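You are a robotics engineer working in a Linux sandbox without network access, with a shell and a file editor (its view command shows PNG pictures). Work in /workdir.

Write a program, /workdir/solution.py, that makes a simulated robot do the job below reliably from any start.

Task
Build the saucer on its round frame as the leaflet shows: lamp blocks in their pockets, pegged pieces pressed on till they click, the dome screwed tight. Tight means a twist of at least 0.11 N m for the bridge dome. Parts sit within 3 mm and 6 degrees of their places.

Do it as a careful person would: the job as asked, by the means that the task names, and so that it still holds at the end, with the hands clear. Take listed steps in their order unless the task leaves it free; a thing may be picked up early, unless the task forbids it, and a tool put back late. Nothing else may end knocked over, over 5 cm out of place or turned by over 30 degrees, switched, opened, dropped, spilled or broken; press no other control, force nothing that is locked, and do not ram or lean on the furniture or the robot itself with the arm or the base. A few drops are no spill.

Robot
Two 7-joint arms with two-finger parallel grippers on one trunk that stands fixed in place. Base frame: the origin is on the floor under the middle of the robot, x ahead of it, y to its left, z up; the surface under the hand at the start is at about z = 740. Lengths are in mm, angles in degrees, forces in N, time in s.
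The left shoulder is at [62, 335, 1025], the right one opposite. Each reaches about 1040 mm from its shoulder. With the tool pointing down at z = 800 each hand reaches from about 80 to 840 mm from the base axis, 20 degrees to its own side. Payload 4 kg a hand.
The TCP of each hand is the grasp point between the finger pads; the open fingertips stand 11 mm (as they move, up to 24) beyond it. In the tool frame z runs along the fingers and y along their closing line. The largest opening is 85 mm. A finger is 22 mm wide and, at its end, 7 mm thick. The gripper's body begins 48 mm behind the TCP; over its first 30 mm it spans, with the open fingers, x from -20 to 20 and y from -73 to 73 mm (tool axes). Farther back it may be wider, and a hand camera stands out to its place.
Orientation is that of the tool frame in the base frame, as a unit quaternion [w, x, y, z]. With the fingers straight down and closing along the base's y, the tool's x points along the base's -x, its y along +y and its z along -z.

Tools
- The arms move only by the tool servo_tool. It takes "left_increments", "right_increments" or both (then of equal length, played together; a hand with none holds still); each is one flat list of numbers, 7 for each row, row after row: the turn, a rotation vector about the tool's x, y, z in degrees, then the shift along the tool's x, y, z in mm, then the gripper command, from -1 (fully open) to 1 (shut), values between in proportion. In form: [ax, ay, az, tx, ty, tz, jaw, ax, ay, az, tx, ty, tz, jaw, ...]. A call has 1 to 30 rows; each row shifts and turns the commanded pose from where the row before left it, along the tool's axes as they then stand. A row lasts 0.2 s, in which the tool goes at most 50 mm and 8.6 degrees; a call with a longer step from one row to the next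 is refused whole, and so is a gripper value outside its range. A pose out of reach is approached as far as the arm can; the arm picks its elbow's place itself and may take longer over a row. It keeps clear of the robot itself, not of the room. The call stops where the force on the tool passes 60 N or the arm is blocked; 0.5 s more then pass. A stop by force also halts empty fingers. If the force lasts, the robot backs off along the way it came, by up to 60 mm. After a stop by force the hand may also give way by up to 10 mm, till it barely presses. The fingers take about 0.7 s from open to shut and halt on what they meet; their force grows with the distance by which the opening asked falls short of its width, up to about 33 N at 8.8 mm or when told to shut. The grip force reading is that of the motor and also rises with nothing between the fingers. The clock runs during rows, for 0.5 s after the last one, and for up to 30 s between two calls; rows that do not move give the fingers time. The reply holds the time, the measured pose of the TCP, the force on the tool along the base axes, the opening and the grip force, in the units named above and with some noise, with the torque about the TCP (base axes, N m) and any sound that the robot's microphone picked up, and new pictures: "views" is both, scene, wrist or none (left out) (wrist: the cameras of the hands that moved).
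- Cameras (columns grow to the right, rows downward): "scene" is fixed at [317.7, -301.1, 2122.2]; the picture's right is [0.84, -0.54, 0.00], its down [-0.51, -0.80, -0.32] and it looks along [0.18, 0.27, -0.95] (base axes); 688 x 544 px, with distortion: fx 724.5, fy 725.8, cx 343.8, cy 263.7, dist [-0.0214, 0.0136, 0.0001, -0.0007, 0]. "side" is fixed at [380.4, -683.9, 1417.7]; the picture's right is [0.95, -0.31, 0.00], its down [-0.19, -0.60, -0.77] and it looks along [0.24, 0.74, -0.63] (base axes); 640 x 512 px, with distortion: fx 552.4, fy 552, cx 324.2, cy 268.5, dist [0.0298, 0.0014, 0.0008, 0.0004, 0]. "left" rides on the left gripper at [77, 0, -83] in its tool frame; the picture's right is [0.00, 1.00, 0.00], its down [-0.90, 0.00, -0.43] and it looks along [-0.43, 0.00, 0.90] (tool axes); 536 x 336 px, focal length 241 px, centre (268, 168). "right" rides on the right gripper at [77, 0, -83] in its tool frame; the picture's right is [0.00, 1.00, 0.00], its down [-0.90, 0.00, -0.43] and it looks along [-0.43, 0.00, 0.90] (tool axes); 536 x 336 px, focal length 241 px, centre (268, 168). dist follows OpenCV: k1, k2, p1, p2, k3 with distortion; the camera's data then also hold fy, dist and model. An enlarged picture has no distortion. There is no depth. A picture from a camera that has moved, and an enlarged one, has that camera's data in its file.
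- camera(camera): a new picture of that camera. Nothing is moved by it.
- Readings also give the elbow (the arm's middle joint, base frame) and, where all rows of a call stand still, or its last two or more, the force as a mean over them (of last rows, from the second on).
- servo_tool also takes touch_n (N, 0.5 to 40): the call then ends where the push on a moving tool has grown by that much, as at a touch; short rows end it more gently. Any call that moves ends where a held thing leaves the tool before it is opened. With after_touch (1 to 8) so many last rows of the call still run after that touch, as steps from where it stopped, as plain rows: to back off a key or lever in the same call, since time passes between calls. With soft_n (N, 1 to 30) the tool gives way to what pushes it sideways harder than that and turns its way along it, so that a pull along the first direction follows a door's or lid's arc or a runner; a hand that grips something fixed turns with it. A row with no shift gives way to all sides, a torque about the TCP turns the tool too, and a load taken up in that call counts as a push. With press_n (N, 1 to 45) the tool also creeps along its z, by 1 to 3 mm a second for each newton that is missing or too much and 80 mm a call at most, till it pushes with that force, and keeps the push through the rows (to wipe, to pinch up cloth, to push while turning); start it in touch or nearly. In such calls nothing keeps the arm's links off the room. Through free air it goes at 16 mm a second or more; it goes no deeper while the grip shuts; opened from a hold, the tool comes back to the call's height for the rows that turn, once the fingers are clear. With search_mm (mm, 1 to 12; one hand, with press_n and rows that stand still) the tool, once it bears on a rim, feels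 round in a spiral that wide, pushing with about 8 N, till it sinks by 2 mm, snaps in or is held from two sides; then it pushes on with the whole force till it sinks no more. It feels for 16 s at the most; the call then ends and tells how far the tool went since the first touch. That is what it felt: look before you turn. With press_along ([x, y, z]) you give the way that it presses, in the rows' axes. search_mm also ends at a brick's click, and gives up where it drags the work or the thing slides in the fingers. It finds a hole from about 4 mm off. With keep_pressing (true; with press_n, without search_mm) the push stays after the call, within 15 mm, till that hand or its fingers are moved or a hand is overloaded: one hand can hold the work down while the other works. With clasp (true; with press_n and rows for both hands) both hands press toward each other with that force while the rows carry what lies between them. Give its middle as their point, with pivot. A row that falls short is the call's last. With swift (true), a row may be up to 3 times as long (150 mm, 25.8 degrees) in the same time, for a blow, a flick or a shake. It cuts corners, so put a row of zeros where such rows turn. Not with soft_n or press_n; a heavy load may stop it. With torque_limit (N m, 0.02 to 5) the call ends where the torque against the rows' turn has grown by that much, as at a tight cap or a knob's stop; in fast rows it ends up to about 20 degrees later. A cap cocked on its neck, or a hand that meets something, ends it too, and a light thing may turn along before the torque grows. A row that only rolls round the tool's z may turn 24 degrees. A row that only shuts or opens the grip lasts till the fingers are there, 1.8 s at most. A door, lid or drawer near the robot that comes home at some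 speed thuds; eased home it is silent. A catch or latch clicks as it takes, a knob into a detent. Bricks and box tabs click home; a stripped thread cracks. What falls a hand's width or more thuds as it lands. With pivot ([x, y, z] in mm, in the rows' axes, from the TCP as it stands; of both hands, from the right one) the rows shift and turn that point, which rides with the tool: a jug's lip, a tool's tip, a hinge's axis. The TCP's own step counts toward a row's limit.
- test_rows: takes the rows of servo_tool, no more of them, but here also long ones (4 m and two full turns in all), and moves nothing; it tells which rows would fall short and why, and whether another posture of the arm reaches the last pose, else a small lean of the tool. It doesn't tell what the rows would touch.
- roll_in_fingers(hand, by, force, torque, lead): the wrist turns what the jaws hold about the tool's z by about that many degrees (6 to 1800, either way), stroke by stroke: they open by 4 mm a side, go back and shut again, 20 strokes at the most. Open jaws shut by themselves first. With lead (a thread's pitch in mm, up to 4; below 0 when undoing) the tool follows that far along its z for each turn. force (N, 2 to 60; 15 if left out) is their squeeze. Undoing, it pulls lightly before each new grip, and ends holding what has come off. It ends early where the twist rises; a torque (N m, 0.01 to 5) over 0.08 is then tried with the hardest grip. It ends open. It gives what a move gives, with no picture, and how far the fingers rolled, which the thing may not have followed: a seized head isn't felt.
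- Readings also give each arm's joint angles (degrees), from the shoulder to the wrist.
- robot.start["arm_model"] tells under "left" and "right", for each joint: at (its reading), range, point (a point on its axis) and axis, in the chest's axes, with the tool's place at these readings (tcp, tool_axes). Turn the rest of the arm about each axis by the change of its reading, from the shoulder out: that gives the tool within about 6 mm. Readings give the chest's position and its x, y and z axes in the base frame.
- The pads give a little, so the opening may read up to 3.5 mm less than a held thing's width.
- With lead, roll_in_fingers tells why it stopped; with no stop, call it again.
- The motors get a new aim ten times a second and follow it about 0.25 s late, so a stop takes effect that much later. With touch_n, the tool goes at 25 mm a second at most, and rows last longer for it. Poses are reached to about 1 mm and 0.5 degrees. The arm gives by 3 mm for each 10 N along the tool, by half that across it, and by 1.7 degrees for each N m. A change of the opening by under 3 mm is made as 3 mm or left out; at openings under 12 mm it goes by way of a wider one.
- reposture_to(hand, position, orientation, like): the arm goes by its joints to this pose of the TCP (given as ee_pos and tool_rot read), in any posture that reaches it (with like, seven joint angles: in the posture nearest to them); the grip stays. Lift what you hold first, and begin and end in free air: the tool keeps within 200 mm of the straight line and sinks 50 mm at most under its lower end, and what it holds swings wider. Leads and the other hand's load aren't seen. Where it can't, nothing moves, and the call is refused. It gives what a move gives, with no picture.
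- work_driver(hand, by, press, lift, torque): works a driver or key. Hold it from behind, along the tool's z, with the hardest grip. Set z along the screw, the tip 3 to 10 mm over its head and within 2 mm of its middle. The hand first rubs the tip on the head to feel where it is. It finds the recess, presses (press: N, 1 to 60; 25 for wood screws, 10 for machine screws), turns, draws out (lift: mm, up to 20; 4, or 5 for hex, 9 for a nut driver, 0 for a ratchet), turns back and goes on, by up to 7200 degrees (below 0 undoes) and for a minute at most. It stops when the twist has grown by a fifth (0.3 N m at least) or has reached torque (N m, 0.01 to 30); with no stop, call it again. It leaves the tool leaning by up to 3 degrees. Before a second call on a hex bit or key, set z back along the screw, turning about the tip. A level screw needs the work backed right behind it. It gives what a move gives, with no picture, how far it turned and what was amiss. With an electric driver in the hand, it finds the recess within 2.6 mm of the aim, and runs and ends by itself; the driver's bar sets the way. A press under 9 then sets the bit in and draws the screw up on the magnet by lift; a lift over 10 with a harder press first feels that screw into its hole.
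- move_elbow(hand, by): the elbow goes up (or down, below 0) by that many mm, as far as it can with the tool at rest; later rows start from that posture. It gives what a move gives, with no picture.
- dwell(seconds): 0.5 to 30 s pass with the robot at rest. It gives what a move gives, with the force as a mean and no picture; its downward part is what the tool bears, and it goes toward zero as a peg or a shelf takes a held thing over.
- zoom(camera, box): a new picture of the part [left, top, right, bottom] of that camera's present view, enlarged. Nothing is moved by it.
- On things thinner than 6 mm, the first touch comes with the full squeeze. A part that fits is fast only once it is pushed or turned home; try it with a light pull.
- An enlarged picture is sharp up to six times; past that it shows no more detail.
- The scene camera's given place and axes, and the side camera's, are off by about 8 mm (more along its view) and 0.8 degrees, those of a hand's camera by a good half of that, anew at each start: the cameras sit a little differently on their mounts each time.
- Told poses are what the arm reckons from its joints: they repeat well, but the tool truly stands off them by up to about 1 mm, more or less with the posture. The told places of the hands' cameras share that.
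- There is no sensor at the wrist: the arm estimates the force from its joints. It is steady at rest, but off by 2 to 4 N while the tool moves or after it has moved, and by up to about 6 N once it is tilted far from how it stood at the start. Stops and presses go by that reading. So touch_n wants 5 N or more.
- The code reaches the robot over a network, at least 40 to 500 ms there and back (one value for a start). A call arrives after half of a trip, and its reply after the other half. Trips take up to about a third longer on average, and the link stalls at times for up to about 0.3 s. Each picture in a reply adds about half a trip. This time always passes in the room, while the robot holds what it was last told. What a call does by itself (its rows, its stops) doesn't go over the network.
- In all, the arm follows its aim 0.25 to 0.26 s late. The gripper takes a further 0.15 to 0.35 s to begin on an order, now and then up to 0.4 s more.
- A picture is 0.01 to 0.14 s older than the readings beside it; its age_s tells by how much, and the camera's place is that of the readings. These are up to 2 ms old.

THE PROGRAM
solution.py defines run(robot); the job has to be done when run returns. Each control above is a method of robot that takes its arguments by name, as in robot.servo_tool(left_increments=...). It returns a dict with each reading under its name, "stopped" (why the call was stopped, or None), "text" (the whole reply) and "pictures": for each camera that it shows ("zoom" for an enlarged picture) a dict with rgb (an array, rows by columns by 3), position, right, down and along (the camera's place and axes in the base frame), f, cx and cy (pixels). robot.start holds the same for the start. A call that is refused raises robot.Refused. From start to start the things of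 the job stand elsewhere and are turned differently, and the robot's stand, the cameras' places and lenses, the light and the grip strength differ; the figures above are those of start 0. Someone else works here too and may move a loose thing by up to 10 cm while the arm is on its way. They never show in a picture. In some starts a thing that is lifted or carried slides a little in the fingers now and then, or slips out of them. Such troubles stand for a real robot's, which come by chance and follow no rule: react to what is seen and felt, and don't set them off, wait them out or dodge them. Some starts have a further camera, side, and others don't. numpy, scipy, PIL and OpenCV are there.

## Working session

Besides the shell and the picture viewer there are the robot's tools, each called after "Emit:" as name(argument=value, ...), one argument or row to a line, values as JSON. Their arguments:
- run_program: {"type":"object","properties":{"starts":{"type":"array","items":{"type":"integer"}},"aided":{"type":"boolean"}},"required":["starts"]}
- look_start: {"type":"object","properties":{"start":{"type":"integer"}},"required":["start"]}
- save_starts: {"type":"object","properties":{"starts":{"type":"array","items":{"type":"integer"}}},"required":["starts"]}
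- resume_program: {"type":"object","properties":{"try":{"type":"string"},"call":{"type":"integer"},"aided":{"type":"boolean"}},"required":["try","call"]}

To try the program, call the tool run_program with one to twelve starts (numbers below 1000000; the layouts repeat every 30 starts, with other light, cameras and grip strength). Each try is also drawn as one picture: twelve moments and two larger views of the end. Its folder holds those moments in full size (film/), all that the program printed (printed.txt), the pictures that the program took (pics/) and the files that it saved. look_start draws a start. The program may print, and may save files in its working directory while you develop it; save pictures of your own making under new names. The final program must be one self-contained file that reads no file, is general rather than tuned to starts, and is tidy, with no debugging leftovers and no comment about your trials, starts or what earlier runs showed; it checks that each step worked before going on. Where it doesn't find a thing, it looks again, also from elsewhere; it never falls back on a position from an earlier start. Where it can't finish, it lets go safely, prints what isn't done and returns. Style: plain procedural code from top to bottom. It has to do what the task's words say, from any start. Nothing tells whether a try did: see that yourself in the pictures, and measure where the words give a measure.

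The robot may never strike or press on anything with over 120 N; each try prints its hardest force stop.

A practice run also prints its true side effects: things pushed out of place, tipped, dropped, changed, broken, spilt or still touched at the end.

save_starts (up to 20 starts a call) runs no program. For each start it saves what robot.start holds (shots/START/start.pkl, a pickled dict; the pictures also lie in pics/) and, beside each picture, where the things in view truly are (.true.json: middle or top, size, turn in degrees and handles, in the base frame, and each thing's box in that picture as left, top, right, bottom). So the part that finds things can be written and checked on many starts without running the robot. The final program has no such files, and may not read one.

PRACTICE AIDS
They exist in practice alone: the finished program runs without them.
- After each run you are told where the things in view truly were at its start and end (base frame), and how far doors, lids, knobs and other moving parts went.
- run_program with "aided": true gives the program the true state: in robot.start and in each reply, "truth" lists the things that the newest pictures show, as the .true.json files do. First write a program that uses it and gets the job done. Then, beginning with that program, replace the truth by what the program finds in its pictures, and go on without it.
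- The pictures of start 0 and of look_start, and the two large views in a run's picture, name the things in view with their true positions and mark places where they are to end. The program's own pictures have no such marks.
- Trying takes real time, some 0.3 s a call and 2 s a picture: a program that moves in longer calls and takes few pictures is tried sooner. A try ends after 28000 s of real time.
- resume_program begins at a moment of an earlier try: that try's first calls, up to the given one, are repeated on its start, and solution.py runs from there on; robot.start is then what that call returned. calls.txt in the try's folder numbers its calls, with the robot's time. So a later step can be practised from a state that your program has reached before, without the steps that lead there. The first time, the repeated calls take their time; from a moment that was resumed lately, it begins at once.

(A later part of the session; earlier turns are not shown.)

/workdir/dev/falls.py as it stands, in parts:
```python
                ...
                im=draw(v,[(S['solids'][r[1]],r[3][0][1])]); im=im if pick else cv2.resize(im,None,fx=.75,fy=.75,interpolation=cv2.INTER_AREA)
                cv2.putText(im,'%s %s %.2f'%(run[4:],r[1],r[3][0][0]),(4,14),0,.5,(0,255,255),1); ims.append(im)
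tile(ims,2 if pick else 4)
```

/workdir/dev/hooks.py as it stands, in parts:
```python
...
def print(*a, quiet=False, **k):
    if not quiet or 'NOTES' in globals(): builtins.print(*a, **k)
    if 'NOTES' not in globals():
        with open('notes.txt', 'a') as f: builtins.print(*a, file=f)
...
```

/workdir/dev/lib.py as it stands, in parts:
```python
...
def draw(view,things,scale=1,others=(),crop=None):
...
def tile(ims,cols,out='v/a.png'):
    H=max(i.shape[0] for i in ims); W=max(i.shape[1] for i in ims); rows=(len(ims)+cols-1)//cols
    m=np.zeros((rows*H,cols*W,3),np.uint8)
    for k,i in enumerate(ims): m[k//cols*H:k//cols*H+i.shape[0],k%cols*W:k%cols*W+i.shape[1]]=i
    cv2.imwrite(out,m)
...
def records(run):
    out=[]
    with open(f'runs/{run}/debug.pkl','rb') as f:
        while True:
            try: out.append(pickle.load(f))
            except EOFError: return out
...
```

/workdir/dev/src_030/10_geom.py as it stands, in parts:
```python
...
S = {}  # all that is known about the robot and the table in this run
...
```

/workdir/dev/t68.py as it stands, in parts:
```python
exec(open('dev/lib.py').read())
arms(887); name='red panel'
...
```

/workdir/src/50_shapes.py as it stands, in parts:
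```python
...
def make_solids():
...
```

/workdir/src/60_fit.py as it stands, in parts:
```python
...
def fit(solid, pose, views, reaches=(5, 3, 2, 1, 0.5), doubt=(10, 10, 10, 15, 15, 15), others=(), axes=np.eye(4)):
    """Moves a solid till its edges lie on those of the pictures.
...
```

Emit:
run_program(
  starts=[887,911,17,0],
)

```text
start 887: the program ran to its end; ended at 2328 s after 1057 calls; force stops 0; side effects: none; picture: runs/034_start887/film.png
truly, at the start (base frame, mm): window lamp block middle [279.0, 82.0, 756.0], turned 90.0 degrees; window lamp block middle [314.0, -102.0, 756.0], turned 89.0 degrees; window lamp block middle [330.0, -147.0, 756.0], turned -88.0 degrees; window lamp block middle [294.0, 45.0, 756.0], turned -55.0 degrees; window lamp block middle [285.0, -209.0, 756.0], turned 45.0 degrees; window lamp block middle [271.0, -271.0, 752.0], turned -158.0 degrees; bridge tower middle [495.0, -390.0, 768.0], turned -90.0 degrees; red hatch deck panel middle [438.0, 174.0, 757.0], turned -126.0 degrees; yellow hatch deck panel middle [328.0, 320.0, 757.0], turned -8.0 degrees; blue hatch deck panel middle [626.0, 301.0, 754.0], turned 0.0 degrees; green hatch deck panel middle [436.0, 318.0, 757.0], turned 64.0 degrees; orange hatch deck panel middle [571.0, 158.0, 757.0], turned 157.0 degrees; black hatch deck panel middle [340.0, 170.0, 757.0], turned -53.0 degrees; purple band hull piece middle [591.0, -282.0, 764.0], turned 156.0 degrees; white band hull piece middle [340.0, -255.0, 764.0], turned 87.0 degrees; teal band hull piece middle [471.0, -270.0, 764.0], turned -32.0 degrees
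truly, at the end (base frame, mm): window lamp block middle [460.0, -134.0, 759.0], turned 174.0 degrees; window lamp block middle [542.0, 21.0, 759.0], turned -50.0 degrees; window lamp block middle [543.0, -101.0, 759.0], turned 50.0 degrees; window lamp block middle [387.0, 4.0, 759.0], turned 63.0 degrees; window lamp block middle [461.0, 53.0, 759.0], turned 6.0 degrees; window lamp block middle [387.0, -84.0, 759.0], turned 118.0 degrees; bridge tower middle [471.0, -40.0, 776.0], turned -50.0 degrees; red hatch deck panel middle [541.0, 22.0, 765.0], turned -90.0 degrees; yellow hatch deck panel middle [459.0, 48.0, 765.0], turned -90.0 degrees; blue hatch deck panel middle [391.0, 9.0, 765.0], turned -90.0 degrees; green hatch deck panel middle [392.0, -89.0, 765.0], turned -90.0 degrees; orange hatch deck panel middle [460.0, -128.0, 765.0], turned -90.0 degrees; black hatch deck panel middle [541.0, -102.0, 765.0], turned -90.0 degrees; purple band hull piece middle [485.0, -1.0, 772.0], turned -90.0 degrees; white band hull piece middle [427.0, -40.0, 772.0], turned -90.0 degrees; teal band hull piece middle [485.0, -79.0, 772.0], turned -90.0 degrees
FLIP FAILED the arm was stopped on its way
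The saucer is built.

start 911: the program ran to its end; ended at 1167 s after 522 calls; force stops 0; side effects: none; picture: runs/034_start911/film.png
truly, at the start (base frame, mm): window lamp block middle [369.0, 52.0, 746.0], turned 95.0 degrees; window lamp block middle [405.0, 97.0, 756.0], turned -121.0 degrees; window lamp block middle [406.0, 31.0, 756.0], turned 0.0 degrees; window lamp block middle [403.0, -43.0, 756.0], turned 83.0 degrees; window lamp block middle [368.0, -40.0, 752.0], turned -147.0 degrees; window lamp block middle [371.0, -82.0, 753.0], turned -166.0 degrees; bridge tower middle [517.0, -423.0, 765.0], turned 93.0 degrees; red hatch deck panel middle [538.0, 224.0, 757.0], turned -126.0 degrees; yellow hatch deck panel middle [405.0, 360.0, 757.0], turned 77.0 degrees; blue hatch deck panel middle [671.0, 380.0, 757.0], turned 55.0 degrees; green hatch deck panel middle [535.0, 397.0, 757.0], turned -159.0 degrees; orange hatch deck panel middle [674.0, 246.0, 757.0], turned 66.0 degrees; black hatch deck panel middle [440.0, 220.0, 757.0], turned -53.0 degrees; purple band hull piece middle [637.0, -205.0, 764.0], turned -155.0 degrees; white band hull piece middle [401.0, -189.0, 764.0], turned 137.0 degrees; teal band hull piece middle [537.0, -205.0, 764.0], turned -22.0 degrees
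truly, at the end (base frame, mm): window lamp block middle [642.0, -51.0, 759.0], turned 50.0 degrees; window lamp block middle [561.0, 104.0, 759.0], turned -174.0 degrees; window lamp block middle [487.0, 54.0, 759.0], turned 62.0 degrees; window lamp block middle [642.0, 71.0, 759.0], turned -50.0 degrees; window lamp block middle [560.0, -83.0, 759.0], turned 174.0 degrees; window lamp block middle [487.0, -34.0, 759.0], turned 118.0 degrees; bridge tower middle [518.0, -426.0, 765.0], turned 93.0 degrees; red hatch deck panel middle [538.0, 224.0, 757.0], turned -126.0 degrees; yellow hatch deck panel middle [603.0, -318.0, 756.0], turned 3.0 degrees; blue hatch deck panel middle [671.0, 380.0, 757.0], turned 55.0 degrees; green hatch deck panel middle [535.0, 396.0, 757.0], turned -159.0 degrees; orange hatch deck panel middle [674.0, 246.0, 757.0], turned 66.0 degrees; black hatch deck panel middle [440.0, 220.0, 757.0], turned -53.0 degrees; purple band hull piece middle [637.0, -205.0, 764.0], turned -155.0 degrees; white band hull piece middle [401.0, -189.0, 764.0], turned 138.0 degrees; teal band hull piece middle [537.0, -205.0, 764.0], turned -22.0 degrees
Not done: yellow panel, blue panel, red panel, black panel, orange panel, green panel, teal hull, white hull, purple hull, wedge, tower, dome, beacon

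start 17: the program ran to its end; ended at 1754 s after 689 calls; force stops 0; side effects: none; picture: runs/034_start17/film.png
truly, at the start (base frame, mm): window lamp block middle [279.0, 82.0, 756.0], turned 90.0 degrees; window lamp block middle [314.0, -102.0, 756.0], turned 89.0 degrees; window lamp block middle [330.0, -147.0, 756.0], turned -88.0 degrees; window lamp block middle [294.0, 45.0, 756.0], turned -55.0 degrees; window lamp block middle [285.0, -209.0, 756.0], turned 45.0 degrees; window lamp block middle [271.0, -271.0, 752.0], turned -158.0 degrees; bridge tower middle [495.0, -390.0, 768.0], turned -90.0 degrees; red hatch deck panel middle [438.0, 174.0, 757.0], turned -126.0 degrees; yellow hatch deck panel middle [328.0, 320.0, 757.0], turned -8.0 degrees; blue hatch deck panel middle [626.0, 301.0, 754.0], turned 0.0 degrees; green hatch deck panel middle [436.0, 318.0, 757.0], turned 64.0 degrees; orange hatch deck panel middle [571.0, 158.0, 757.0], turned 157.0 degrees; black hatch deck panel middle [340.0, 170.0, 757.0], turned -53.0 degrees; purple band hull piece middle [591.0, -282.0, 764.0], turned 156.0 degrees; white band hull piece middle [340.0, -255.0, 764.0], turned 87.0 degrees; teal band hull piece middle [471.0, -270.0, 764.0], turned -32.0 degrees
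truly, at the end (base frame, mm): window lamp block middle [543.0, -100.0, 759.0], turned -129.0 degrees; window lamp block middle [460.0, 54.0, 759.0], turned 6.0 degrees; window lamp block middle [387.0, 4.0, 759.0], turned 63.0 degrees; window lamp block middle [542.0, 21.0, 759.0], turned 130.0 degrees; window lamp block middle [461.0, -134.0, 759.0], turned -6.0 degrees; window lamp block middle [387.0, -84.0, 759.0], turned 118.0 degrees; bridge tower middle [495.0, -390.0, 768.0], turned -90.0 degrees; red hatch deck panel middle [438.0, 174.0, 757.0], turned -126.0 degrees; yellow hatch deck panel middle [328.0, 320.0, 757.0], turned -8.0 degrees; blue hatch deck panel middle [626.0, 301.0, 754.0], turned 0.0 degrees; green hatch deck panel middle [436.0, 318.0, 757.0], turned 64.0 degrees; orange hatch deck panel middle [571.0, 158.0, 757.0], turned 156.0 degrees; black hatch deck panel middle [340.0, 170.0, 757.0], turned -53.0 degrees; purple band hull piece middle [591.0, -282.0, 764.0], turned 156.0 degrees; white band hull piece middle [336.0, -259.0, 764.0], turned 86.0 degrees; teal band hull piece middle [474.0, -268.0, 764.0], turned -32.0 degrees
lamp: it does not lie right in the fingers
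FLIP FAILED it can't be made out in the fingers
the arm was stopped on its way
the hand did not get there
the hand did not get there
the hand did not get there
board: it was not found
board: it was not found
board: it was not found
board: it was not found
Not done: board, yellow panel, blue panel, red panel, black panel, orange panel, green panel, teal hull, white hull, purple hull, wedge, tower, dome, beacon

start 0: the program ran to its end; ended at 1631 s after 745 calls; force stops 0; side effects: none; picture: runs/034_start0/film.png
truly, at the start (base frame, mm): window lamp block middle [469.0, 439.0, 744.0], turned 80.0 degrees; window lamp block middle [466.0, -70.0, 744.0], turned 56.0 degrees; window lamp block middle [459.0, 154.0, 744.0], turned 37.0 degrees; window lamp block middle [498.0, 73.0, 756.0], turned -156.0 degrees; window lamp block middle [483.0, -9.0, 756.0], turned -59.0 degrees; window lamp block middle [517.0, 159.0, 756.0], turned -134.0 degrees; bridge tower middle [688.0, -330.0, 768.0], turned 158.0 degrees; red hatch deck panel middle [638.0, 274.0, 757.0], turned -126.0 degrees; yellow hatch deck panel middle [535.0, 413.0, 757.0], turned 178.0 degrees; blue hatch deck panel middle [790.0, 458.0, 757.0], turned 88.0 degrees; green hatch deck panel middle [642.0, 480.0, 757.0], turned 106.0 degrees; orange hatch deck panel middle [731.0, 270.0, 757.0], turned 8.0 degrees; black hatch deck panel middle [502.0, 271.0, 757.0], turned 73.0 degrees; purple band hull piece middle [774.0, -177.0, 764.0], turned 90.0 degrees; white band hull piece middle [539.0, -155.0, 764.0], turned 87.0 degrees; teal band hull piece middle [637.0, -155.0, 764.0], turned -22.0 degrees
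truly, at the end (base frame, mm): window lamp block middle [742.0, -1.0, 759.0], turned -130.0 degrees; window lamp block middle [587.0, 15.0, 759.0], turned 118.0 degrees; window lamp block middle [660.0, -34.0, 759.0], turned 174.0 degrees; window lamp block middle [661.0, 154.0, 759.0], turned -174.0 degrees; window lamp block middle [587.0, 105.0, 759.0], turned 62.0 degrees; window lamp block middle [742.0, 120.0, 759.0], turned 130.0 degrees; bridge tower middle [689.0, -330.0, 768.0], turned 160.0 degrees; red hatch deck panel middle [638.0, 274.0, 757.0], turned -126.0 degrees; yellow hatch deck panel middle [535.0, 413.0, 757.0], turned 178.0 degrees; blue hatch deck panel middle [790.0, 458.0, 757.0], turned 88.0 degrees; green hatch deck panel middle [642.0, 480.0, 757.0], turned 106.0 degrees; orange hatch deck panel middle [731.0, 270.0, 757.0], turned 8.0 degrees; black hatch deck panel middle [502.0, 271.0, 757.0], turned 73.0 degrees; purple band hull piece middle [774.0, -177.0, 764.0], turned 90.0 degrees; white band hull piece middle [563.0, -136.0, 764.0], turned 101.0 degrees; teal band hull piece middle [637.0, -155.0, 764.0], turned -22.0 degrees
FLIP FAILED it can't be made out in the fingers
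the hand did not get there
the hand did not get there
the hand did not get there
the hand did not get there
board: it was not found
board: it was not found
board: it was not found
board: it was not found
Not done: board, yellow panel, blue panel, red panel, black panel, orange panel, green panel, teal hull, white hull, purple hull, wedge, tower, dome, beacon
```

```bash
cd /workdir; grep -A70 "^6 board" runs/034_start0/notes.txt | cut -c1-200 | head -50; echo ======; grep -A40 "^6 board" runs/034_start17/notes.txt | cut -c1-200 | head -36; echo =====;  grep -A80 "^7 yellow" runs/034_start911/notes.txt | cut -c1-200 | head -50
```

```text
6 board t 621.5 cpu 59
    inspect board right 0.87 [612.13, -288.8, 758.04] 0.26  [-0.94, 0.69, -0.85]
FLIP board (0, 150) 2
    detour [('right', 16, 0, [533.0, -34.0, 908.0], 80), ('left', 46, 17.0, [532.0, -38.0, 770.0], 150)]
    pregrasp right 0 32 0.51 0.89 [0.32, -0.41, 0.76]
    down None [-0.47, 0.16, -1.65] [-0.5, -0.4, 1.9]
    gap 16.0 16 [-0.1, -0.1, 2.0]
    held 16.0 0.83 [-0.68, 0.29, -0.56] [-0.67, 0.14, -0.15]
    held 16.0 0.85 [-0.09, 0.08, -0.16] [-0.09, -0.96, -0.03]
    pregrasp left 17.0 60 88.8 0.45 [2.21, -0.1, 0.42]
    down None [1.81, 1.26, -2.47] [-1.7, 0.8, -2.9]
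    gap 46.0 46 [-2.1, 1.3, -2.5]
    held 46.0 0.47 [-0.25, -0.07, 0.45] [-0.07, -0.55, 0.0]
FLIP FAILED it can't be made out in the fingers
    !! fell short left 375.35 [50.0, 103.0, -45.5, 7.4, -145.6, 91.5, 49.8]
the hand did not get there
    !! fell short left 376.21 [50.9, 103.9, -45.4, 4.4, -145.5, 90.5, 49.3]
the hand did not get there
    !! fell short left 377.38 [51.3, 104.3, -45.4, 2.9, -145.3, 90.2, 48.8]
the hand did not get there
    !! fell short left 378.49 [51.7, 104.7, -44.6, 1.3, -145.8, 89.8, 48.6]
the hand did not get there
    lowered None [-2.1, 1.5, 30.65] [-0.3, 1.7, 0.1] 160.88 9.84
    !! servo_tool heard: thud
    reposture_to left
    inspect board right 0.26 [597.97, -262.12, 1130.96] 11.11  [-0.59, 0.02, -1.76]
    found frame 0.87 [669.59, 60.85, 749.64] -0.05 0.68
    found yellow panel 0.89 [539.92, 412.49, 758.75] 1.21
    found blue panel 0.9 [796.24, 467.32, 751.64] 8.65
    found red panel 0.9 [638.21, 272.82, 757.18] 1.07
    found orange panel 0.87 [735.35, 272.76, 760.44] 1.15
    found green panel 0.89 [648.2, 477.47, 756.77] 0.64
    found teal hull 0.87 [640.94, -154.42, 762.6] 0.76
    found purple hull 0.92 [771.83, -179.11, 763.18] 0.73
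    found black panel 0.95 [501.83, 270.19, 758.12] 3.96
    found white hull 0.87 [564.09, -135.05, 762.54] 0.5
    found tower 0.77 [688.69, -329.42, 769.2] 0.22
    inspect board right 0.34 [529.44, -310.7, 767.29] 45.0  [-1.22, 0.11, -1.54]
    found dome 0.8 [771.3, -271.25, 756.84] 3.61
    found beacon 0.82 [792.87, -87.08, 756.99] 1.45
    found wedge 0.91 [529.99, -314.92, 766.97] 1.45
    inspect board right 0.2 [748.24, -448.78, 748.21] 3.01  [1.24, 0.22, -1.59]
    inspect board right 0.19 [766.48, -432.74, 750.45] 2.6  [0.48, 0.26, 0.65]
    inspect board right 0.19 [772.3, -459.22, 751.47] 5.95  [-1.7, -2.22, 1.67]
    found frame 0.91 [669.51, 60.93, 749.9] 0.05 0.63
    found yellow panel 0.82 [539.78, 412.77, 757.57] 0.73
    found blue panel 0.94 [794.05, 464.35, 756.38] 9.39
    found red panel 0.73 [637.82, 273.41, 756.71] 2.89
    inspect orange panel left 0.86 [735.78, 272.83, 757.27] 0.38  [0.83, 0.03, -0.87]
    found orange panel 0.68 [735.79, 272.6, 757.22] 0.0
======
6 board t 786.4 cpu 88
    inspect board right 0.84 [356.66, -446.82, 758.43] 0.24  [-1.32, 1.05, 1.7]
    mat 0.88 [-0.0, -0.55]
FLIP board (0, 150) 2
    detour [('right', 16, 0, [332.0, -137.0, 907.0], 80), ('left', 46, 17.0, [332.0, -141.0, 769.0], 150)]
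    pregrasp right 0 32 0.58 0.93 [0.12, 0.36, 0.15]
    down None [-1.3, 1.98, -0.78] [0.3, 1.2, 0.8]
    gap 16.1 16 [-0.4, 0.7, 0.8]
    held 16.1 0.79 [-0.21, 0.05, -0.41] [-0.09, -0.04, -0.11]
    held 16.1 0.78 [-0.12, -0.0, 0.04] [0.02, -0.53, 0.02]
    pregrasp left 17.0 60 89.12 0.52 [0.11, 0.46, 1.5]
    down None [-0.35, -0.29, 0.28] [-2.4, 0.4, 2.3]
    gap 46.0 46 [-2.4, 0.5, 2.3]
    held 46.0 0.49 [-0.1, -0.12, 0.22] [-0.02, -0.24, -0.06]
FLIP FAILED it can't be made out in the fingers
    !! stopped servo_tool stopped in row 4 (left hand): the arm was blocked (hand on the other arm); the commanded pose is now the measured one
the arm was stopped on its way
    !! fell short left 366.32 [56.2, 102.7, -33.6, 11.2, -127.3, 100.2, -177.6]
the hand did not get there
    !! fell short left 367.7 [55.4, 101.4, -33.6, 14.7, -127.1, 101.2, -176.1]
the hand did not get there
    !! fell short left 367.7 [55.4, 101.4, -33.6, 14.7, -127.1, 101.2, -176.1]
the hand did not get there
    lowered stopped in row 3 (left hand): the force on the tool changed by as much as was asked (hand on the other arm); the commanded pose now lies on the row's line, as far along as the tool got [1.
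    !! servo_tool heard: thud
    reposture_to left
    !! fell short right 69.36 [-49.7, -18.5, 0.0, 95.8, -22.7, 89.1, 47.4]
    inspect board right 0.25 [369.46, -367.19, 1127.12] 28.74  [0.59, -0.31, -1.72]
    found frame 0.86 [469.36, -40.08, 750.84] 0.21 0.63
    found yellow panel 0.92 [322.76, 321.49, 758.63] 1.1
    found blue panel 0.94 [631.05, 299.9, 748.24] 4.4
    found red panel 0.78 [435.53, 170.93, 755.63] 2.9
    found orange panel 0.71 [565.5, 157.87, 756.47] 1.86
    found green panel 0.92 [434.64, 311.94, 757.85] 1.62
    found teal hull 0.87 [477.68, -269.45, 765.43] 2.27
    found purple hull 0.87 [593.96, -286.33, 760.73] 1.77
=====
7 yellow panel t 727.7 cpu 99
    inspect yellow panel left 0.87 [402.86, 356.18, 757.12] 0.35  [-0.41, -1.83, 3.46]
    mat 0.83 [-0.19, 0.0]
FLIP yellow panel (0, -173) 2
    detour [('left', 45.8, 3.5, [592.0, -322.0, 1002.0], 93), ('right', 45.8, 22.0, [678.0, -322.0, 756.0], 173)]
    pregrasp left 3.5 61.8 0.47 0.92 [0.08, -0.05, -0.06]
    down None [-0.28, 0.45, -0.04] [0.9, 0.0, -0.3]
    gap 45.2 45.8 [1.9, 0.2, 0.0]
    held 45.2 0.88 [0.12, 0.49, 0.42] [0.29, -0.15, -0.1]
    held 44.8 0.82 [-0.29, -0.05, 0.74] [0.2, -0.16, 0.04]
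    pregrasp right 22.0 59.8 80.01 0.56 [-1.18, -2.67, -0.67]
    down None [-1.1, 0.25, 0.21] [2.5, 0.6, -1.9]
    gap 44.8 45.8 [2.8, 1.4, -2.7]
    held 44.8 0.56 [0.56, -0.26, 0.36] [-0.79, 0.79, 0.49]
    held 44.8 0.75 [-0.24, 1.11, 0.73] [-0.92, 0.31, -0.41]
    lowered None [0.1, 0.04, 2.43] [-2.4, -0.5, 5.2] 24.7 173.0
FLIPPED 817.3
    inspect yellow panel right 0.92 [581.92, -324.07, 756.55] 172.68 FALLEN [-23.38, 12.96, -6.56]
    inspect yellow panel right 0.89 [581.89, -324.03, 756.32] 172.51  [-0.03, 0.05, -0.22]
    sits 425.88 -7.17 175.74
    slide right [12.0, 0.0, 0.0] 0.0 None [-0.47, 0.48, -4.1] [1.4, -2.2, 0.0]
    slid None [8.33, 0.58, -4.4] [-5.8, -0.9, 7.3]
    inspect yellow panel right 0.86 [584.57, -324.25, 756.0] 172.79  [-9.3, -0.18, -0.26]
    sits 426.3 -7.49 175.77
    slide right [12.0, 0.0, 0.0] 0.0 None [0.05, -0.25, -3.62] [0.6, 1.1, -0.2]
    slid None [8.45, -0.25, -4.12] [-6.4, 1.9, 6.3]
    inspect yellow panel right 0.86 [588.68, -324.28, 756.06] 172.66  [-7.87, 0.07, 0.12]
    sits 426.58 -7.48 175.74
    slide right [12.0, 0.0, 0.0] 0.0 stopped in row 10 (right hand): the force on the tool changed by as much as was asked; the commanded pose now lies on the row's line, as far along as the tool got 
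    slid None [9.36, -0.42, -3.83] [-7.1, 1.1, 6.9]
    inspect yellow panel right 0.88 [593.44, -324.59, 756.59] 172.55  [-7.2, -0.22, 0.63]
    sits 427.17 -6.88 175.55
    slide right [12.0, 0.0, 0.0] 0.0 None [0.27, 0.22, -4.46] [-0.8, 0.9, 3.2]
    slid None [9.07, 0.12, -4.56] [-6.7, 0.4, 6.6]
    inspect yellow panel right 0.87 [597.33, -324.73, 756.04] 172.77  [-8.1, -0.1, -0.51]
    sits 427.79 -7.46 175.88
    slide right [12.0, 0.0, 0.0] 0.0 stopped in row 11 (right hand): the force on the tool changed by as much as was asked; the commanded pose now lies on the row's line, as far along as the tool got 
    slid None [9.1, -0.47, -4.16] [-5.3, 1.4, 5.4]
    inspect yellow panel right 0.87 [601.39, -324.81, 756.31] 172.52  [-7.91, 0.13, 0.34]
    sits 428.13 -7.19 175.58
    slide right [12.0, 0.0, 0.0] 0.0 None [-0.17, -0.5, -3.95] [1.6, 0.0, 1.2]
    slid None [10.83, -0.2, -4.25] [-2.1, 0.0, 5.5]
    inspect yellow panel right 0.87 [606.47, -324.77, 756.51] 172.42  [-6.9, 0.13, 0.27]
    sits 428.57 -7.03 175.6
    slide right [-10.39, 6.0, 0.0] 0.0 None [0.16, -0.58, -4.61] [1.2, 1.7, 5.4]
    slid None [-9.14, 4.72, -4.51] [3.4, 0.1, 5.4]
    inspect yellow panel right 0.88 [605.66, -324.37, 756.99] 172.22  [9.62, -5.55, 0.59]
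    sits 428.03 -6.5 175.43
    slide right [-10.39, 6.0, 0.0] 0.0 None [-0.35, -0.14, -5.08] [-1.0, 0.1, 3.0]
    slid None [-8.25, 4.16, -5.38] [2.6, -2.1, 5.1]
```

```bash
cd /workdir && sed -n '/^6 board/,$p' runs/034_start887/notes.txt | grep -v -E "^    (frame|align|room|touch|end|press|placed|mat|down|found [a-z]+ (panel|hull)|roll)" | cut -c1-190 | awk '/^(8|9|10|11|12|14|15) /{skip=1} /^(13|16) /{skip=0} !skip' | head -150
```

```text
6 board t 532.0 cpu 90
    reposture_to left
    inspect board right 0.92 [356.48, -446.72, 758.18] 0.27  [0.2, 0.4, 1.03]
FLIP board (0, 150) 2
    detour [('right', 16, 0, [331.0, 73.0, 909.0], 90), ('left', 46, 17.0, [331.0, 69.0, 769.0], 150)]
    pregrasp right 0 32 0.23 0.93 [0.07, 0.2, 0.29]
    gap 16.0 16 [-0.3, 1.9, 1.5]
    held 16.0 0.82 [-0.44, -0.03, -0.3] [0.09, -0.29, 0.3]
    held 16.0 0.82 [-0.11, -0.03, -0.05] [0.07, -0.8, 0.0]
    !! stopped servo_tool stopped in row 5 (left hand): the arm was blocked; the commanded pose is now the measured one
FLIP FAILED the arm was stopped on its way
    lowered None [0.22, -0.08, 1.51] [-1.5, 1.6, 3.3] 1.1 0.0
    reposture_to left
    inspect board left 0.78 [329.25, 64.37, 760.54] 0.68  [-1.72, 0.07, 1.48]
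    sits 174.1 -7.29 59.96
    pregrasp left 0 32 0.23 0.9 [-0.21, -0.34, -0.35]
    gap 16.0 16 [0.0, -1.8, 2.6]
    held 16.0 0.85 [0.44, -0.09, 0.55] [0.38, -0.01, -0.03]
    held 16.0 0.72 [-0.01, 0.06, 0.08] [0.14, 0.08, -0.07]
    held 16.0 0.75 [-0.05, -0.01, 0.07] [0.14, -0.23, 0.06]
    sits 0.11 0.04 0.28
7 yellow panel t 639.5 cpu 97
    inspect yellow panel left 0.93 [322.4, 321.02, 758.75] 0.72  [0.83, 0.62, 0.27]
FLIP yellow panel (0, -173) 2
    detour [('left', 45.8, 8.5, [591.0, -41.0, 940.0], 80), ('right', 45.8, 17.0, [262.0, 260.0, 756.0], 173)]
    pregrasp left 8.5 61.8 4.9 0.96 [-0.07, 0.38, -0.54]
    gap 45.2 45.8 [-0.5, 0.5, 1.9]
    held 45.2 0.93 [0.03, -0.4, 0.64] [0.18, -0.16, -0.2]
    held 45.2 0.72 [0.09, 0.01, 0.05] [0.03, 0.18, 0.05]
    pregrasp right 17.0 59.8 90.35 0.69 [0.75, -2.15, -1.19]
    gap 45.6 45.8 [-1.3, -2.5, 0.8]
    held 45.6 0.64 [0.88, -0.32, 0.01] [-0.25, 0.69, -0.69]
    held 45.2 0.77 [-0.84, -0.31, 1.2] [0.86, -0.0, 0.85]
    lowered None [-0.03, 1.14, 1.93] [0.2, 0.2, 2.3] 14.18 173.0
FLIPPED 701.4
    found frame 0.9 [469.04, -40.5, 748.47] 0.06 0.66
    found tower 0.85 [494.33, -390.17, 768.58] 0.22
    found dome 0.8 [640.41, -433.33, 745.02] 1.76
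    found beacon 0.8 [607.06, -196.48, 747.65] 1.77
    found wedge 0.94 [428.64, -525.84, 754.19] 0.13
    tumbled 0.8 0.8 169.28
    inspect yellow panel left 0.8 [341.05, 308.03, 757.76] 169.28  [0.51, 0.44, -0.81]
    sits 282.31 -5.35 173.03
    detour [('left', 45.8, 12.0, [363.0, -367.0, 819.0], 90), ('right', 45.8, 7.0, [478.0, -373.0, 749.0], 0)]
    pregrasp left 12.0 61.8 11.05 0.8 [0.44, -0.24, -0.17]
    gap 46.0 45.8 [-1.8, -0.6, 2.6]
    held 46.0 0.76 [0.34, 0.1, 0.08] [2.25, 0.9, 1.21]
    held 46.0 0.6 [-0.1, 0.24, 0.88] [-0.84, -2.23, 0.51]
    reposture_to right
    reposture_to right
    pregrasp right 7.0 59.8 91.94 0.79 [0.67, 1.26, -0.44]
    gap 46.4 45.8 [1.0, -3.1, 0.4]
    held 46.4 0.78 [-0.05, 0.16, 0.06] [0.6, -0.68, 0.19]
    held 46.4 0.95 [-0.03, -0.33, -0.48] [1.63, -0.66, 0.69]
    lowered None [-0.35, -0.66, 0.91] [-3.0, 0.0, 3.9] 2.61 0.0
    tumbled 0.79 0.79 0.75
    inspect yellow panel right 0.79 [384.86, -374.11, 756.55] 0.75  [-0.74, -0.5, 0.4]
    sits 432.16 -6.6 84.04
    pregrasp right 0.0 61.8 0.41 0.95 [0.01, -0.57, -0.41]
    gap 46.0 45.8 [-1.3, 0.0, 0.7]
    held 46.0 0.97 [-0.44, 0.13, 0.55] [-0.14, -0.11, 0.01]
    held 46.0 0.87 [-0.0, -0.04, 0.02] [-0.02, -0.01, 0.11]
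    held 46.0 0.9 [0.02, 0.03, -0.06] [-0.03, 0.03, -0.02]
    sits 0.19 0.76 0.8
13 teal hull t 1114.9 cpu 154
    inspect teal hull right 0.94 [474.08, -270.6, 762.59] 0.49  [-0.32, 0.04, -0.3]
FLIP teal hull (180, 0) 2
    detour [('right', 45.2, 0.0, [412.0, 64.0, 937.0], 90), ('left', 45.2, 30.0, [406.0, 129.0, 777.0], 180)]
    pregrasp right 0.0 61.2 0.34 0.96 [0.06, 0.13, -0.05]
    gap 45.2 45.2 [-1.2, -0.3, 1.1]
    held 45.2 0.91 [-0.04, 0.05, 0.27] [0.35, -0.03, 0.3]
    held 45.2 0.93 [-0.07, -0.03, 0.16] [-0.06, -0.05, -0.05]
    pregrasp left 30.0 59.2 89.65 0.68 [-0.31, 0.28, 1.48]
    gap 45.2 45.2 [-1.2, -0.6, 4.2]
    held 45.2 0.6 [-0.09, -0.12, 0.77] [-0.06, -0.33, 0.04]
    held 45.2 0.75 [-0.04, 0.05, -0.06] [-0.23, -0.11, -0.08]
    lowered stopped in row 7 (left hand): the force on the tool changed by as much as was asked; the commanded pose now lies on the row's line, as far along as the tool got [1.11, 0.11, 1.29
FLIPPED 1177.2
    found frame 0.9 [469.11, -40.74, 749.09] 0.04 0.6
    found tower 0.83 [494.17, -389.86, 769.08] 0.36
    found dome 0.8 [640.39, -433.28, 745.08] 1.81
    found beacon 0.81 [607.25, -196.46, 747.5] 1.67
    found wedge 0.94 [428.62, -524.85, 755.21] 0.46
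    tumbled 0.8 0.8 174.1
    inspect teal hull left 0.8 [366.32, 151.58, 765.29] 174.1  [0.84, 0.46, 0.28]
    sits 262.66 -4.9 174.28
    detour [('left', 45.2, 12.0, [409.0, 61.0, 949.0], 105), ('right', 45.2, 19.0, [329.0, 174.0, 749.0], 0)]
    pregrasp left 12.0 61.2 5.69 0.76 [0.06, -0.1, 0.01]
    gap 45.2 45.2 [-0.2, 0.5, 2.3]
    held 45.2 0.73 [0.53, -0.18, 0.15] [0.6, 0.0, 0.34]
    held 45.2 0.59 [-0.07, -0.06, 0.04] [0.21, 0.04, 0.06]
    pregrasp right 19.0 59.2 90.42 0.95 [0.69, 0.33, -2.11]
    gap 45.2 45.2 [1.7, -2.5, 1.4]
    !! stopped servo_tool stopped in row 3 (left hand): the arm was blocked (upper arm on something outside); the commanded pose is now the measured one
    held 45.2 0.91 [-0.41, 0.09, 0.55] [0.61, -0.55, -0.84]
    held 45.2 0.97 [-0.06, -0.19, -0.0] [0.67, -0.3, -0.0]
    lowered None [1.05, 0.07, 1.87] [-0.6, -0.8, 2.7] 15.89 0.0
    inspect teal hull left 0.93 [366.1, 150.33, 763.73] 1.24  [-2.75, -1.18, 0.26]
    sits 261.62 -6.35 37.44
    pregrasp left 0.0 61.2 0.16 0.92 [0.05, -0.32, 0.1]
    gap 45.2 45.2 [-0.3, 1.2, 0.9]
    held 45.2 0.89 [-0.17, 0.06, 0.19] [0.71, -0.23, 0.11]
    held 45.2 0.87 [0.08, -0.02, 0.12] [0.08, -0.18, -0.19]
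    held 45.2 0.91 [-0.01, -0.02, 0.0] [0.01, -0.05, -0.04]
    sits 0.3 -0.43 1.1
16 wedge t 1424.7 cpu 190
    inspect wedge right 0.92 [428.79, -526.58, 753.8] 0.72  [0.18, -1.73, -1.42]
FLIP wedge (180, 0) 2
    detour [('right', 26, 0, [289.0, -209.0, 937.0], 90), ('left', 25, 12.0, [325.0, -153.0, 791.0], 180)]
    pregrasp right 0 42 0.11 0.89 [-0.11, 0.44, 0.45]
    gap 26.0 26 [-2.4, 0.3, 1.2]
    held 26.0 0.79 [0.32, -0.11, 0.51] [0.39, 0.38, -0.02]
    held 26.0 0.72 [-0.16, 0.01, 0.03] [-0.11, -0.32, 0.03]
    pregrasp left 12.0 39 90.08 0.66 [-0.31, 0.34, 1.5]
    gap 24.4 25 [-2.1, 1.5, 4.6]
    held 24.4 0.56 [-0.26, 0.41, -0.3] [-0.51, 0.2, -0.05]
    held 24.4 0.68 [0.19, -0.15, -0.74] [-0.41, 0.49, -0.13]
    lowered None [0.69, -0.27, 2.59] [-1.6, 0.5, 4.7] 1.16 180.0
FLIPPED 1487.9
    tumbled 0.68 0.68 166.21
    inspect wedge right 0.68 [362.96, -217.89, 776.22] 166.21 FALLEN [-23.01, 20.89, -2.52]
    tumbled 0.69 0.71 166.21
    inspect wedge right 0.69 [363.27, -217.79, 776.32] 166.55  [0.35, 0.11, 0.1]
    sits 257.64 4.85 173.13
    detour [('right', 25, 12.0, [289.0, -238.0, 937.0], 90), ('left', 26, 0, [406.0, -294.0, 749.0], 0)]
    pregrasp right 12.0 41 13.74 0.74 [-0.18, 0.05, -0.13]
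    gap 24.4 25 [-2.1, 1.0, 2.4]
    held 24.4 0.7 [-0.25, 0.04, 0.39] [0.07, 0.14, 0.13]
    held 24.4 0.63 [-0.1, -0.43, 0.9] [0.86, -0.24, -0.1]
    pregrasp left 0 40 89.0 0.81 [-0.79, 0.43, 0.45]
    gap 26.0 26 [-2.8, 2.6, 2.9]
    held 26.0 0.7 [-0.24, -0.0, 0.13] [0.38, 0.77, 0.09]
    held 26.0 0.71 [0.53, -0.02, -0.63] [-0.01, 0.79, -0.06]
    lowered None [-0.35, -1.24, 2.74] [-2.6, 2.2, 5.9] 1.61 0.0
    inspect wedge right 0.9 [364.63, -225.16, 763.99] 0.14  [-0.21, -0.36, -1.35]
    sits 261.75 -7.26 119.73
    pregrasp right 0 42 0.11 0.85 [0.21, -0.53, 0.32]
    gap 26.0 26 [-1.2, -1.5, 1.5]
    held 26.0 0.81 [-0.31, -0.09, 0.09] [0.24, 1.37, 0.44]
    held 26.0 0.72 [-0.23, 0.02, 0.29] [0.16, 0.08, -0.08]
    held 26.0 0.77 [0.1, -0.01, -0.08] [0.06, 0.15, -0.01]
    sits 0.43 0.92 1.06
17 tower t 1670.0 cpu 237
    inspect tower right 0.9 [494.42, -390.66, 767.77] 0.33  [0.24, -0.81, -1.31]
FLIP tower (0, 180) 2
    detour [('right', 54, 0, [342.0, -198.0, 909.0], 90), ('left', 54, 12.0, [342.0, -217.0, 786.0], 180)]
    pregrasp right 0 70 0.41 0.85 [0.46, 0.17, 0.08]
    gap 54.0 54 [-0.4, 1.4, 2.2]
    held 54.0 0.85 [-0.44, -0.02, 0.12] [-0.12, -0.05, 0.01]
    held 54.0 0.85 [-0.09, 0.0, 0.02] [-0.02, -0.08, 0.02]
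```

```bash
cd /workdir && cat > dev/t69.py <<'EOF'
# pictures of things in the fingers with the tool far from upright
exec(open('dev/lib.py').read())
make_solids(); ims=[]
for run in sys.argv[1:]:
    for r in records(run):
        if r[0] in('lifted','pregrasp') and r[2]['tool'][2,2]>-.5 and r[1]!='lamp':
            S['mount']=r[-1]['mount']; v=r[2]; sol=S['solids'][r[1]]; p=r[3] if r[0]=='pregrasp' else v['tool']@r[3]
            im=draw(v,[(sol,p)]); im=cv2.resize(im,None,fx=.75,fy=.75,interpolation=cv2.INTER_AREA)
            cv2.putText(im,'%s %s %.2f'%(r[0],r[1],fit(sol,p,[v],[.5])[1]),(4,14),0,.5,(0,255,255),1); ims.append(im)
print(len(ims)); tile(ims[:24],4)
EOF
OMP_NUM_THREADS=1 python3 dev/t69.py 034_start0 034_start911 034_start887
```

```text
43
```

View /workdir/v/a.png

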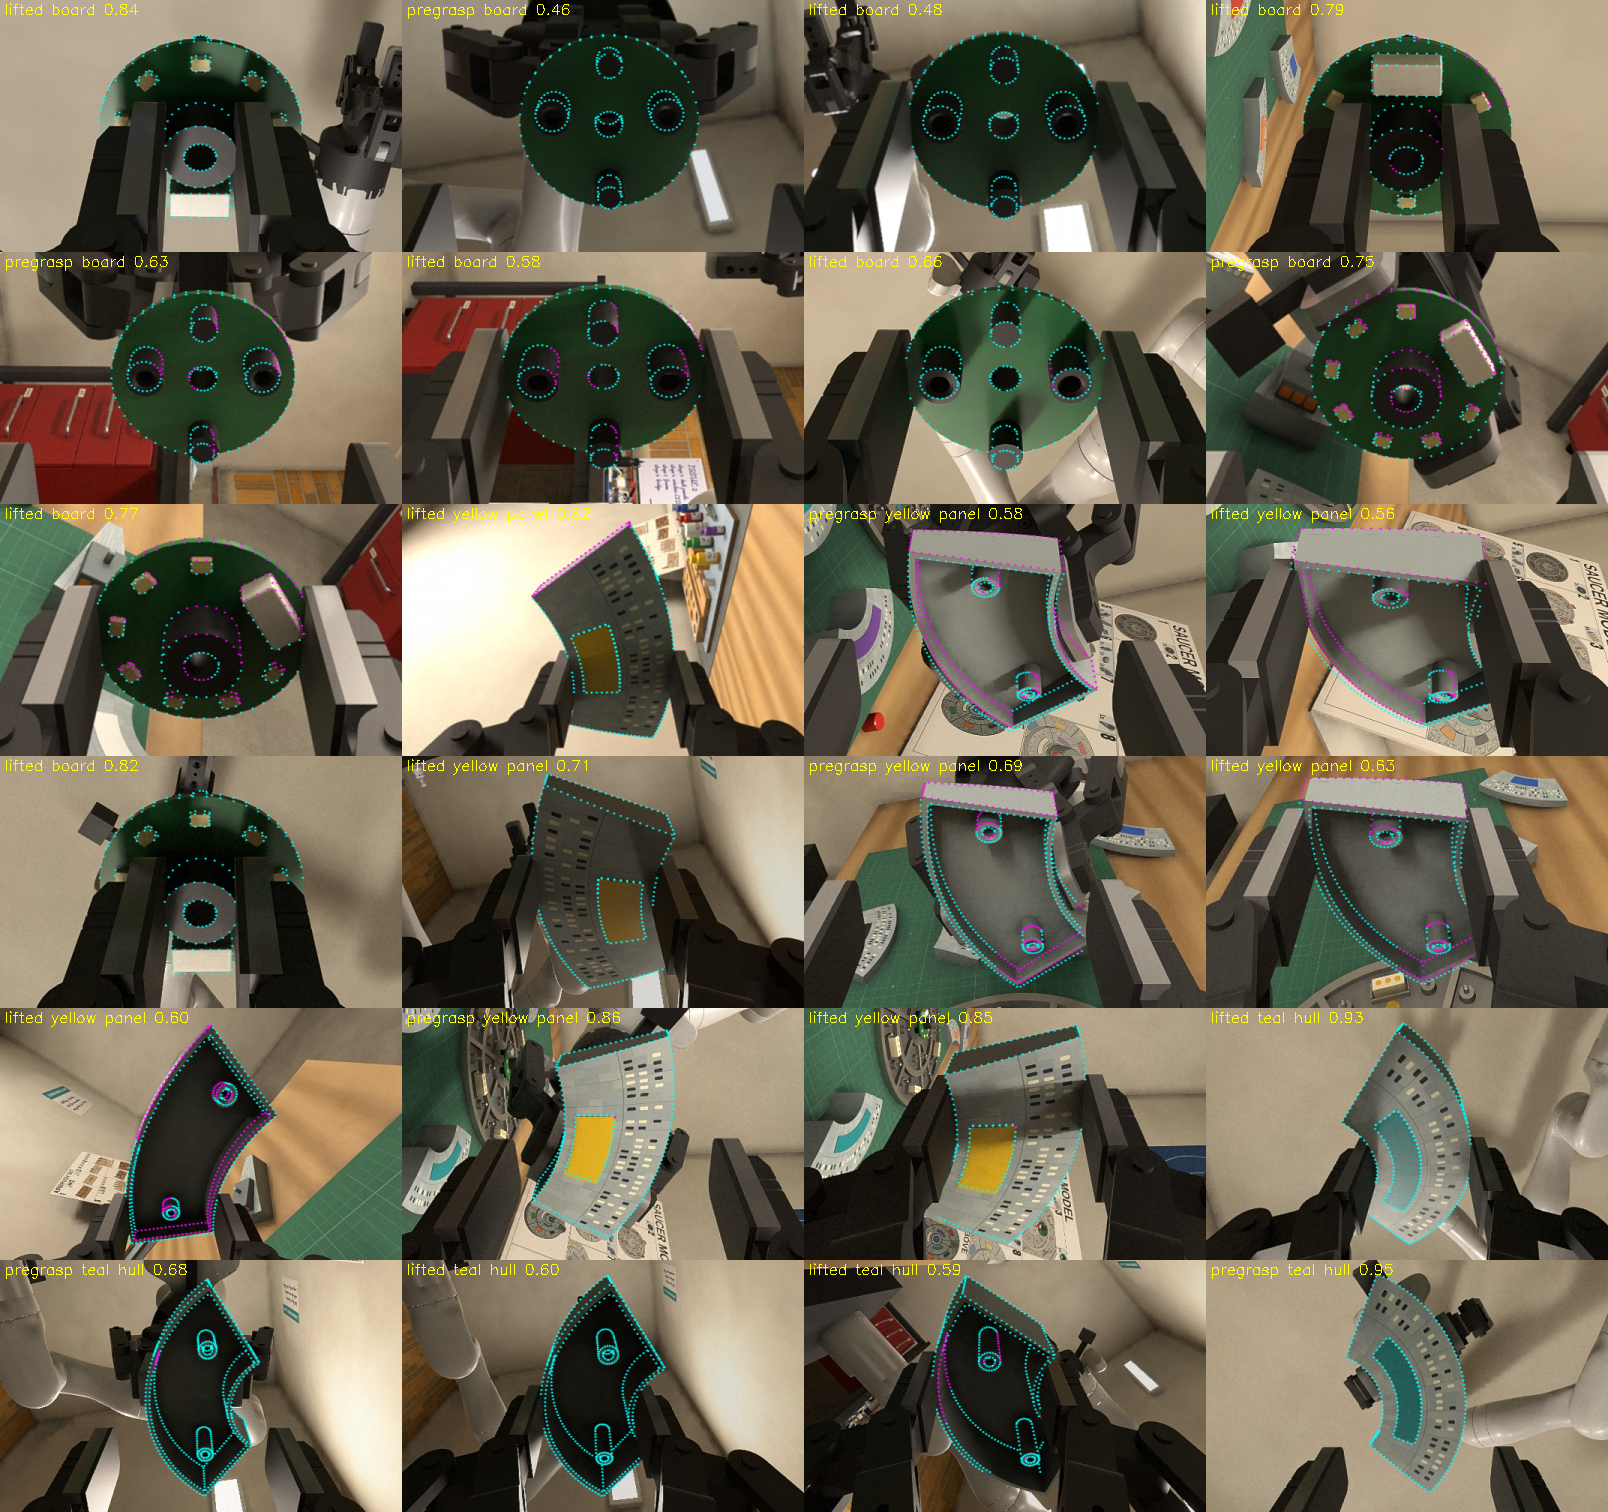

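```bash
cd /workdir && sed -n '/^17 tower/,$p' runs/034_start887/notes.txt | grep -v -E "^    (frame|align|room|touch|end|press|placed|mat|down|found |roll|gap)" | cut -c1-170 | tail -n +8 | head -90; grep -h "arm was blocked" runs/034_*/notes.txt | cut -c1-150; awk '$1>1255 && $1<1300' runs/034_start887/elbows.txt | cut -d' ' -f1-5,9-15
```

```text
    pregrasp left 12.0 68 89.68 0.68 [-0.58, 0.59, 1.06]
    held 54.0 0.65 [-0.17, 0.01, 0.76] [0.5, 0.14, -0.02]
    reposture_to left
    held 54.0 0.6 [-0.29, 0.01, 0.97] [-0.09, 0.58, -0.04]
    lowered None [0.15, -0.27, 0.68] [0.0, -0.8, 3.7] 0.82 180.0
FLIPPED 1739.0
    tumbled 0.83 0.83 179.66
    inspect tower right 0.83 [342.31, -218.06, 767.71] 179.66  [-0.1, 0.03, -2.23]
    sits 217.91 -7.42 180.0
    detour [('right', 54, 12.0, [342.0, -235.0, 909.0], 90), ('left', 54, 0, [342.0, -217.0, 749.0], 0)]
    pregrasp right 12.0 70 0.34 0.76 [0.23, 0.46, 0.58]
    held 53.2 0.64 [0.6, -0.05, 0.15] [0.49, 0.15, -0.01]
    held 53.2 0.66 [-0.19, -0.03, -0.48] [-0.23, 0.48, 0.01]
    pregrasp left 0 68 89.84 0.86 [-0.56, 1.04, 1.63]
    held 54.0 0.75 [-0.29, -0.07, 0.57] [0.36, -0.02, 0.02]
    held 54.0 0.85 [-0.05, 0.03, -0.01] [0.05, -0.09, -0.0]
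    lowered None [-0.15, 0.25, 1.74] [-1.5, 0.7, 6.2] 0.42 0.0
    inspect tower right 0.86 [341.69, -217.84, 767.9] 0.25  [-0.26, -1.55, -0.48]
    sits 218.09 -7.23 0.0
    pregrasp right 0 70 0.36 0.85 [0.3, 0.12, -0.01]
    held 53.6 0.9 [-0.0, -0.09, -0.27] [0.12, -0.26, -0.01]
    held 53.6 0.85 [0.03, 0.0, -0.08] [0.02, -0.01, 0.0]
    held 53.6 0.82 [0.02, 0.02, 0.04] [-0.06, 0.0, 0.0]
    sits 0.44 -0.08 0.1
    sits 0.55 -0.16 0.23
18 dome t 1883.8 cpu 249
    inspect dome right 0.82 [640.63, -433.29, 745.4] 0.96  [0.22, 0.11, 0.22]
FLIP dome (0, 180) 2
    detour [('right', 32, 0, [386.0, -185.0, 909.0], 90), ('left', 32, 12.0, [386.0, -192.0, 766.0], 180)]
    pregrasp right 0 48 0.36 0.91 [0.17, -0.42, 0.57]
    held 32.0 0.84 [0.18, -0.0, 0.26] [0.15, -0.2, -0.0]
    held 32.0 0.77 [-0.08, -0.01, 0.05] [0.03, -0.13, -0.0]
    pregrasp left 12.0 46 89.67 0.63 [-0.47, 1.39, 1.74]
    held 31.2 0.68 [0.58, 0.1, 0.22] [0.03, -0.45, -0.0]
    held 31.2 0.74 [-0.01, 0.1, 0.04] [-0.03, -0.65, -0.0]
    lowered None [-0.37, 0.47, 2.25] [-0.3, 1.1, 6.5] 1.1 180.0
FLIPPED 1944.9
    tumbled 0.77 0.77 176.35
    inspect dome right 0.77 [385.69, -192.15, 761.02] 176.35  [0.22, -0.43, -0.28]
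    sits 172.93 -38.92 180.0
    detour [('right', 32, 12.0, [386.0, -198.0, 909.0], 90), ('left', 32, 0, [386.0, -192.0, 749.0], 0)]
    pregrasp right 12.0 48 0.36 0.67 [0.39, 0.14, 0.4]
    held 32.0 0.7 [0.01, -0.14, -0.52] [0.34, -1.09, 0.01]
    held 32.0 0.66 [-0.1, 0.04, -0.09] [0.27, 0.55, 0.0]
    pregrasp left 0 46 89.15 0.74 [-0.94, 1.61, 1.11]
    held 32.0 0.74 [-0.11, 0.01, -0.42] [-0.02, -0.15, -0.01]
    held 32.0 0.86 [0.18, 0.01, -0.18] [0.1, 0.6, -0.01]
    lowered None [0.23, -0.37, 1.64] [-0.3, 1.8, 6.2] 0.45 0.0
    inspect dome right 0.89 [386.19, -193.26, 756.47] 0.91  [-0.45, -1.07, -0.04]
    sits 173.72 -43.52 0.0
    pregrasp right 0 48 0.41 0.93 [0.23, -0.21, -0.05]
    held 31.2 0.84 [-0.2, 0.02, -0.01] [0.07, -0.29, 0.0]
    held 31.2 0.86 [-0.05, 0.02, 0.15] [-0.06, 0.04, -0.0]
    held 31.2 0.87 [-0.04, -0.01, 0.02] [0.09, -0.18, 0.0]
    !! stopped roll_in_fingers the twist at the wrist rose to the torque asked for
    !! stopped roll_in_fingers the twist at the wrist rose to the torque asked for
    sits 0.23 0.4 0.1
19 beacon t 2243.1 cpu 262
    inspect beacon right 0.78 [608.34, -196.29, 745.48] 1.16  [0.87, 0.16, -1.76]
FLIP beacon (0, 180) None
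    inspect beacon right 0.77 [608.29, -196.29, 745.28] 0.67  [-0.05, -0.0, -0.2]
    sits 163.05 -52.49 0.0
    detour [('right', 13.6, 15.0, [389.0, -189.0, 749.0], 0)]
    pregrasp right 15.0 29.6 0.16 0.74 [-0.36, 0.04, 0.09]
    held 13.6 0.73 [0.13, -0.08, -0.03] [-0.03, 0.19, 0.0]
    held 13.6 0.86 [0.05, -0.02, -0.05] [0.01, 0.03, -0.0]
    lowered None [-0.03, 0.08, 0.52] [-1.0, -0.4, 4.2] 0.23 0.0
    inspect beacon right 0.82 [388.06, -190.45, 756.12] 0.51  [-0.75, -1.06, 0.7]
    sits 227.82 -41.66 0.0
    pregrasp right 0 29.6 0.23 0.93 [-0.21, 0.03, -0.2]
    held 13.2 0.94 [-0.61, -0.06, -0.38] [0.0, -0.06, -0.0]
    held 13.2 0.85 [-0.04, 0.0, 0.13] [-0.05, 0.39, 0.0]
    held 13.2 0.85 [-0.07, -0.01, 0.04] [-0.03, -0.09, 0.0]
    sits 0.33 -0.15 0.52
    sits 0.08 -0.06 1.1
The saucer is built.
    !! stopped servo_tool stopped in row 4 (left hand): the arm was blocked (hand on the other arm); the commanded pose is now the measured one
    !! stopped servo_tool stopped in row 5 (left hand): the arm was blocked; the commanded pose is now the measured one
    !! stopped servo_tool stopped in row 3 (left hand): the arm was blocked (upper arm on something outside); the commanded pose is now the measured o
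1257.9 servo_tool [339.9, 532.1, 1265.9] [-34.7, 55.5, -36.6, 134.0, -81.6, 46.0, 41.1]
1259.8 servo_tool [339.9, 532.1, 1265.9] [-34.7, 55.5, -36.6, 134.0, -81.6, 46.0, 41.1]
1260.9 servo_tool [340.1, 531.0, 1266.1] [-34.7, 55.5, -36.6, 134.0, -81.6, 46.0, 41.1]
1263.1 servo_tool [339.9, 532.2, 1265.9] [-34.7, 55.5, -36.6, 134.0, -81.6, 46.0, 41.1]
1264.9 servo_tool [340.0, 530.7, 1266.0] [-34.6, 55.5, -36.5, 133.7, -81.1, 46.1, 40.5]
1266.5 servo_tool [340.0, 530.7, 1266.0] [-34.6, 55.5, -36.5, 133.7, -81.1, 46.1, 40.5]
1267.5 servo_tool [331.2, 533.9, 1273.8] [-35.8, 54.2, -35.7, 133.8, -77.4, 47.6, 38.0]
1269.2 move_elbow [351.1, 437.0, 1310.1] [-19.1, 47.6, -12.0, 134.4, -81.2, 66.8, 42.0]
1273.0 servo_tool [69.9, 337.9, 1445.1] [-14.1, 1.5, 0.6, 116.2, -0.2, 62.4, 14.7]
1279.1 servo_tool [69.9, 337.9, 1445.1] [-14.0, 1.6, 0.5, 116.2, -0.1, 62.4, 14.4]
1281.6 servo_tool [69.9, 337.9, 1445.1] [-14.0, 1.6, 0.5, 116.2, -0.1, 62.4, 14.4]
1283.2 servo_tool [69.9, 337.9, 1445.1] [-14.0, 1.6, 0.5, 116.2, 0.0, 62.4, 14.4]
1284.8 servo_tool [69.9, 337.9, 1445.1] [-14.0, 1.6, 0.5, 116.2, -0.1, 62.4, 14.4]
1286.2 move_elbow [69.9, 337.9, 1445.1] [-14.0, 1.6, 0.5, 116.2, -0.1, 62.4, 14.4]
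1292.2 servo_tool [69.9, 337.9, 1445.1] [-14.0, 1.6, 0.5, 116.2, -0.1, 62.4, 14.4]
1296.8 servo_tool [188.0, 159.1, 1388.0] [54.7, 30.5, -4.4, 112.1, 30.5, 54.5, -140.4]
```

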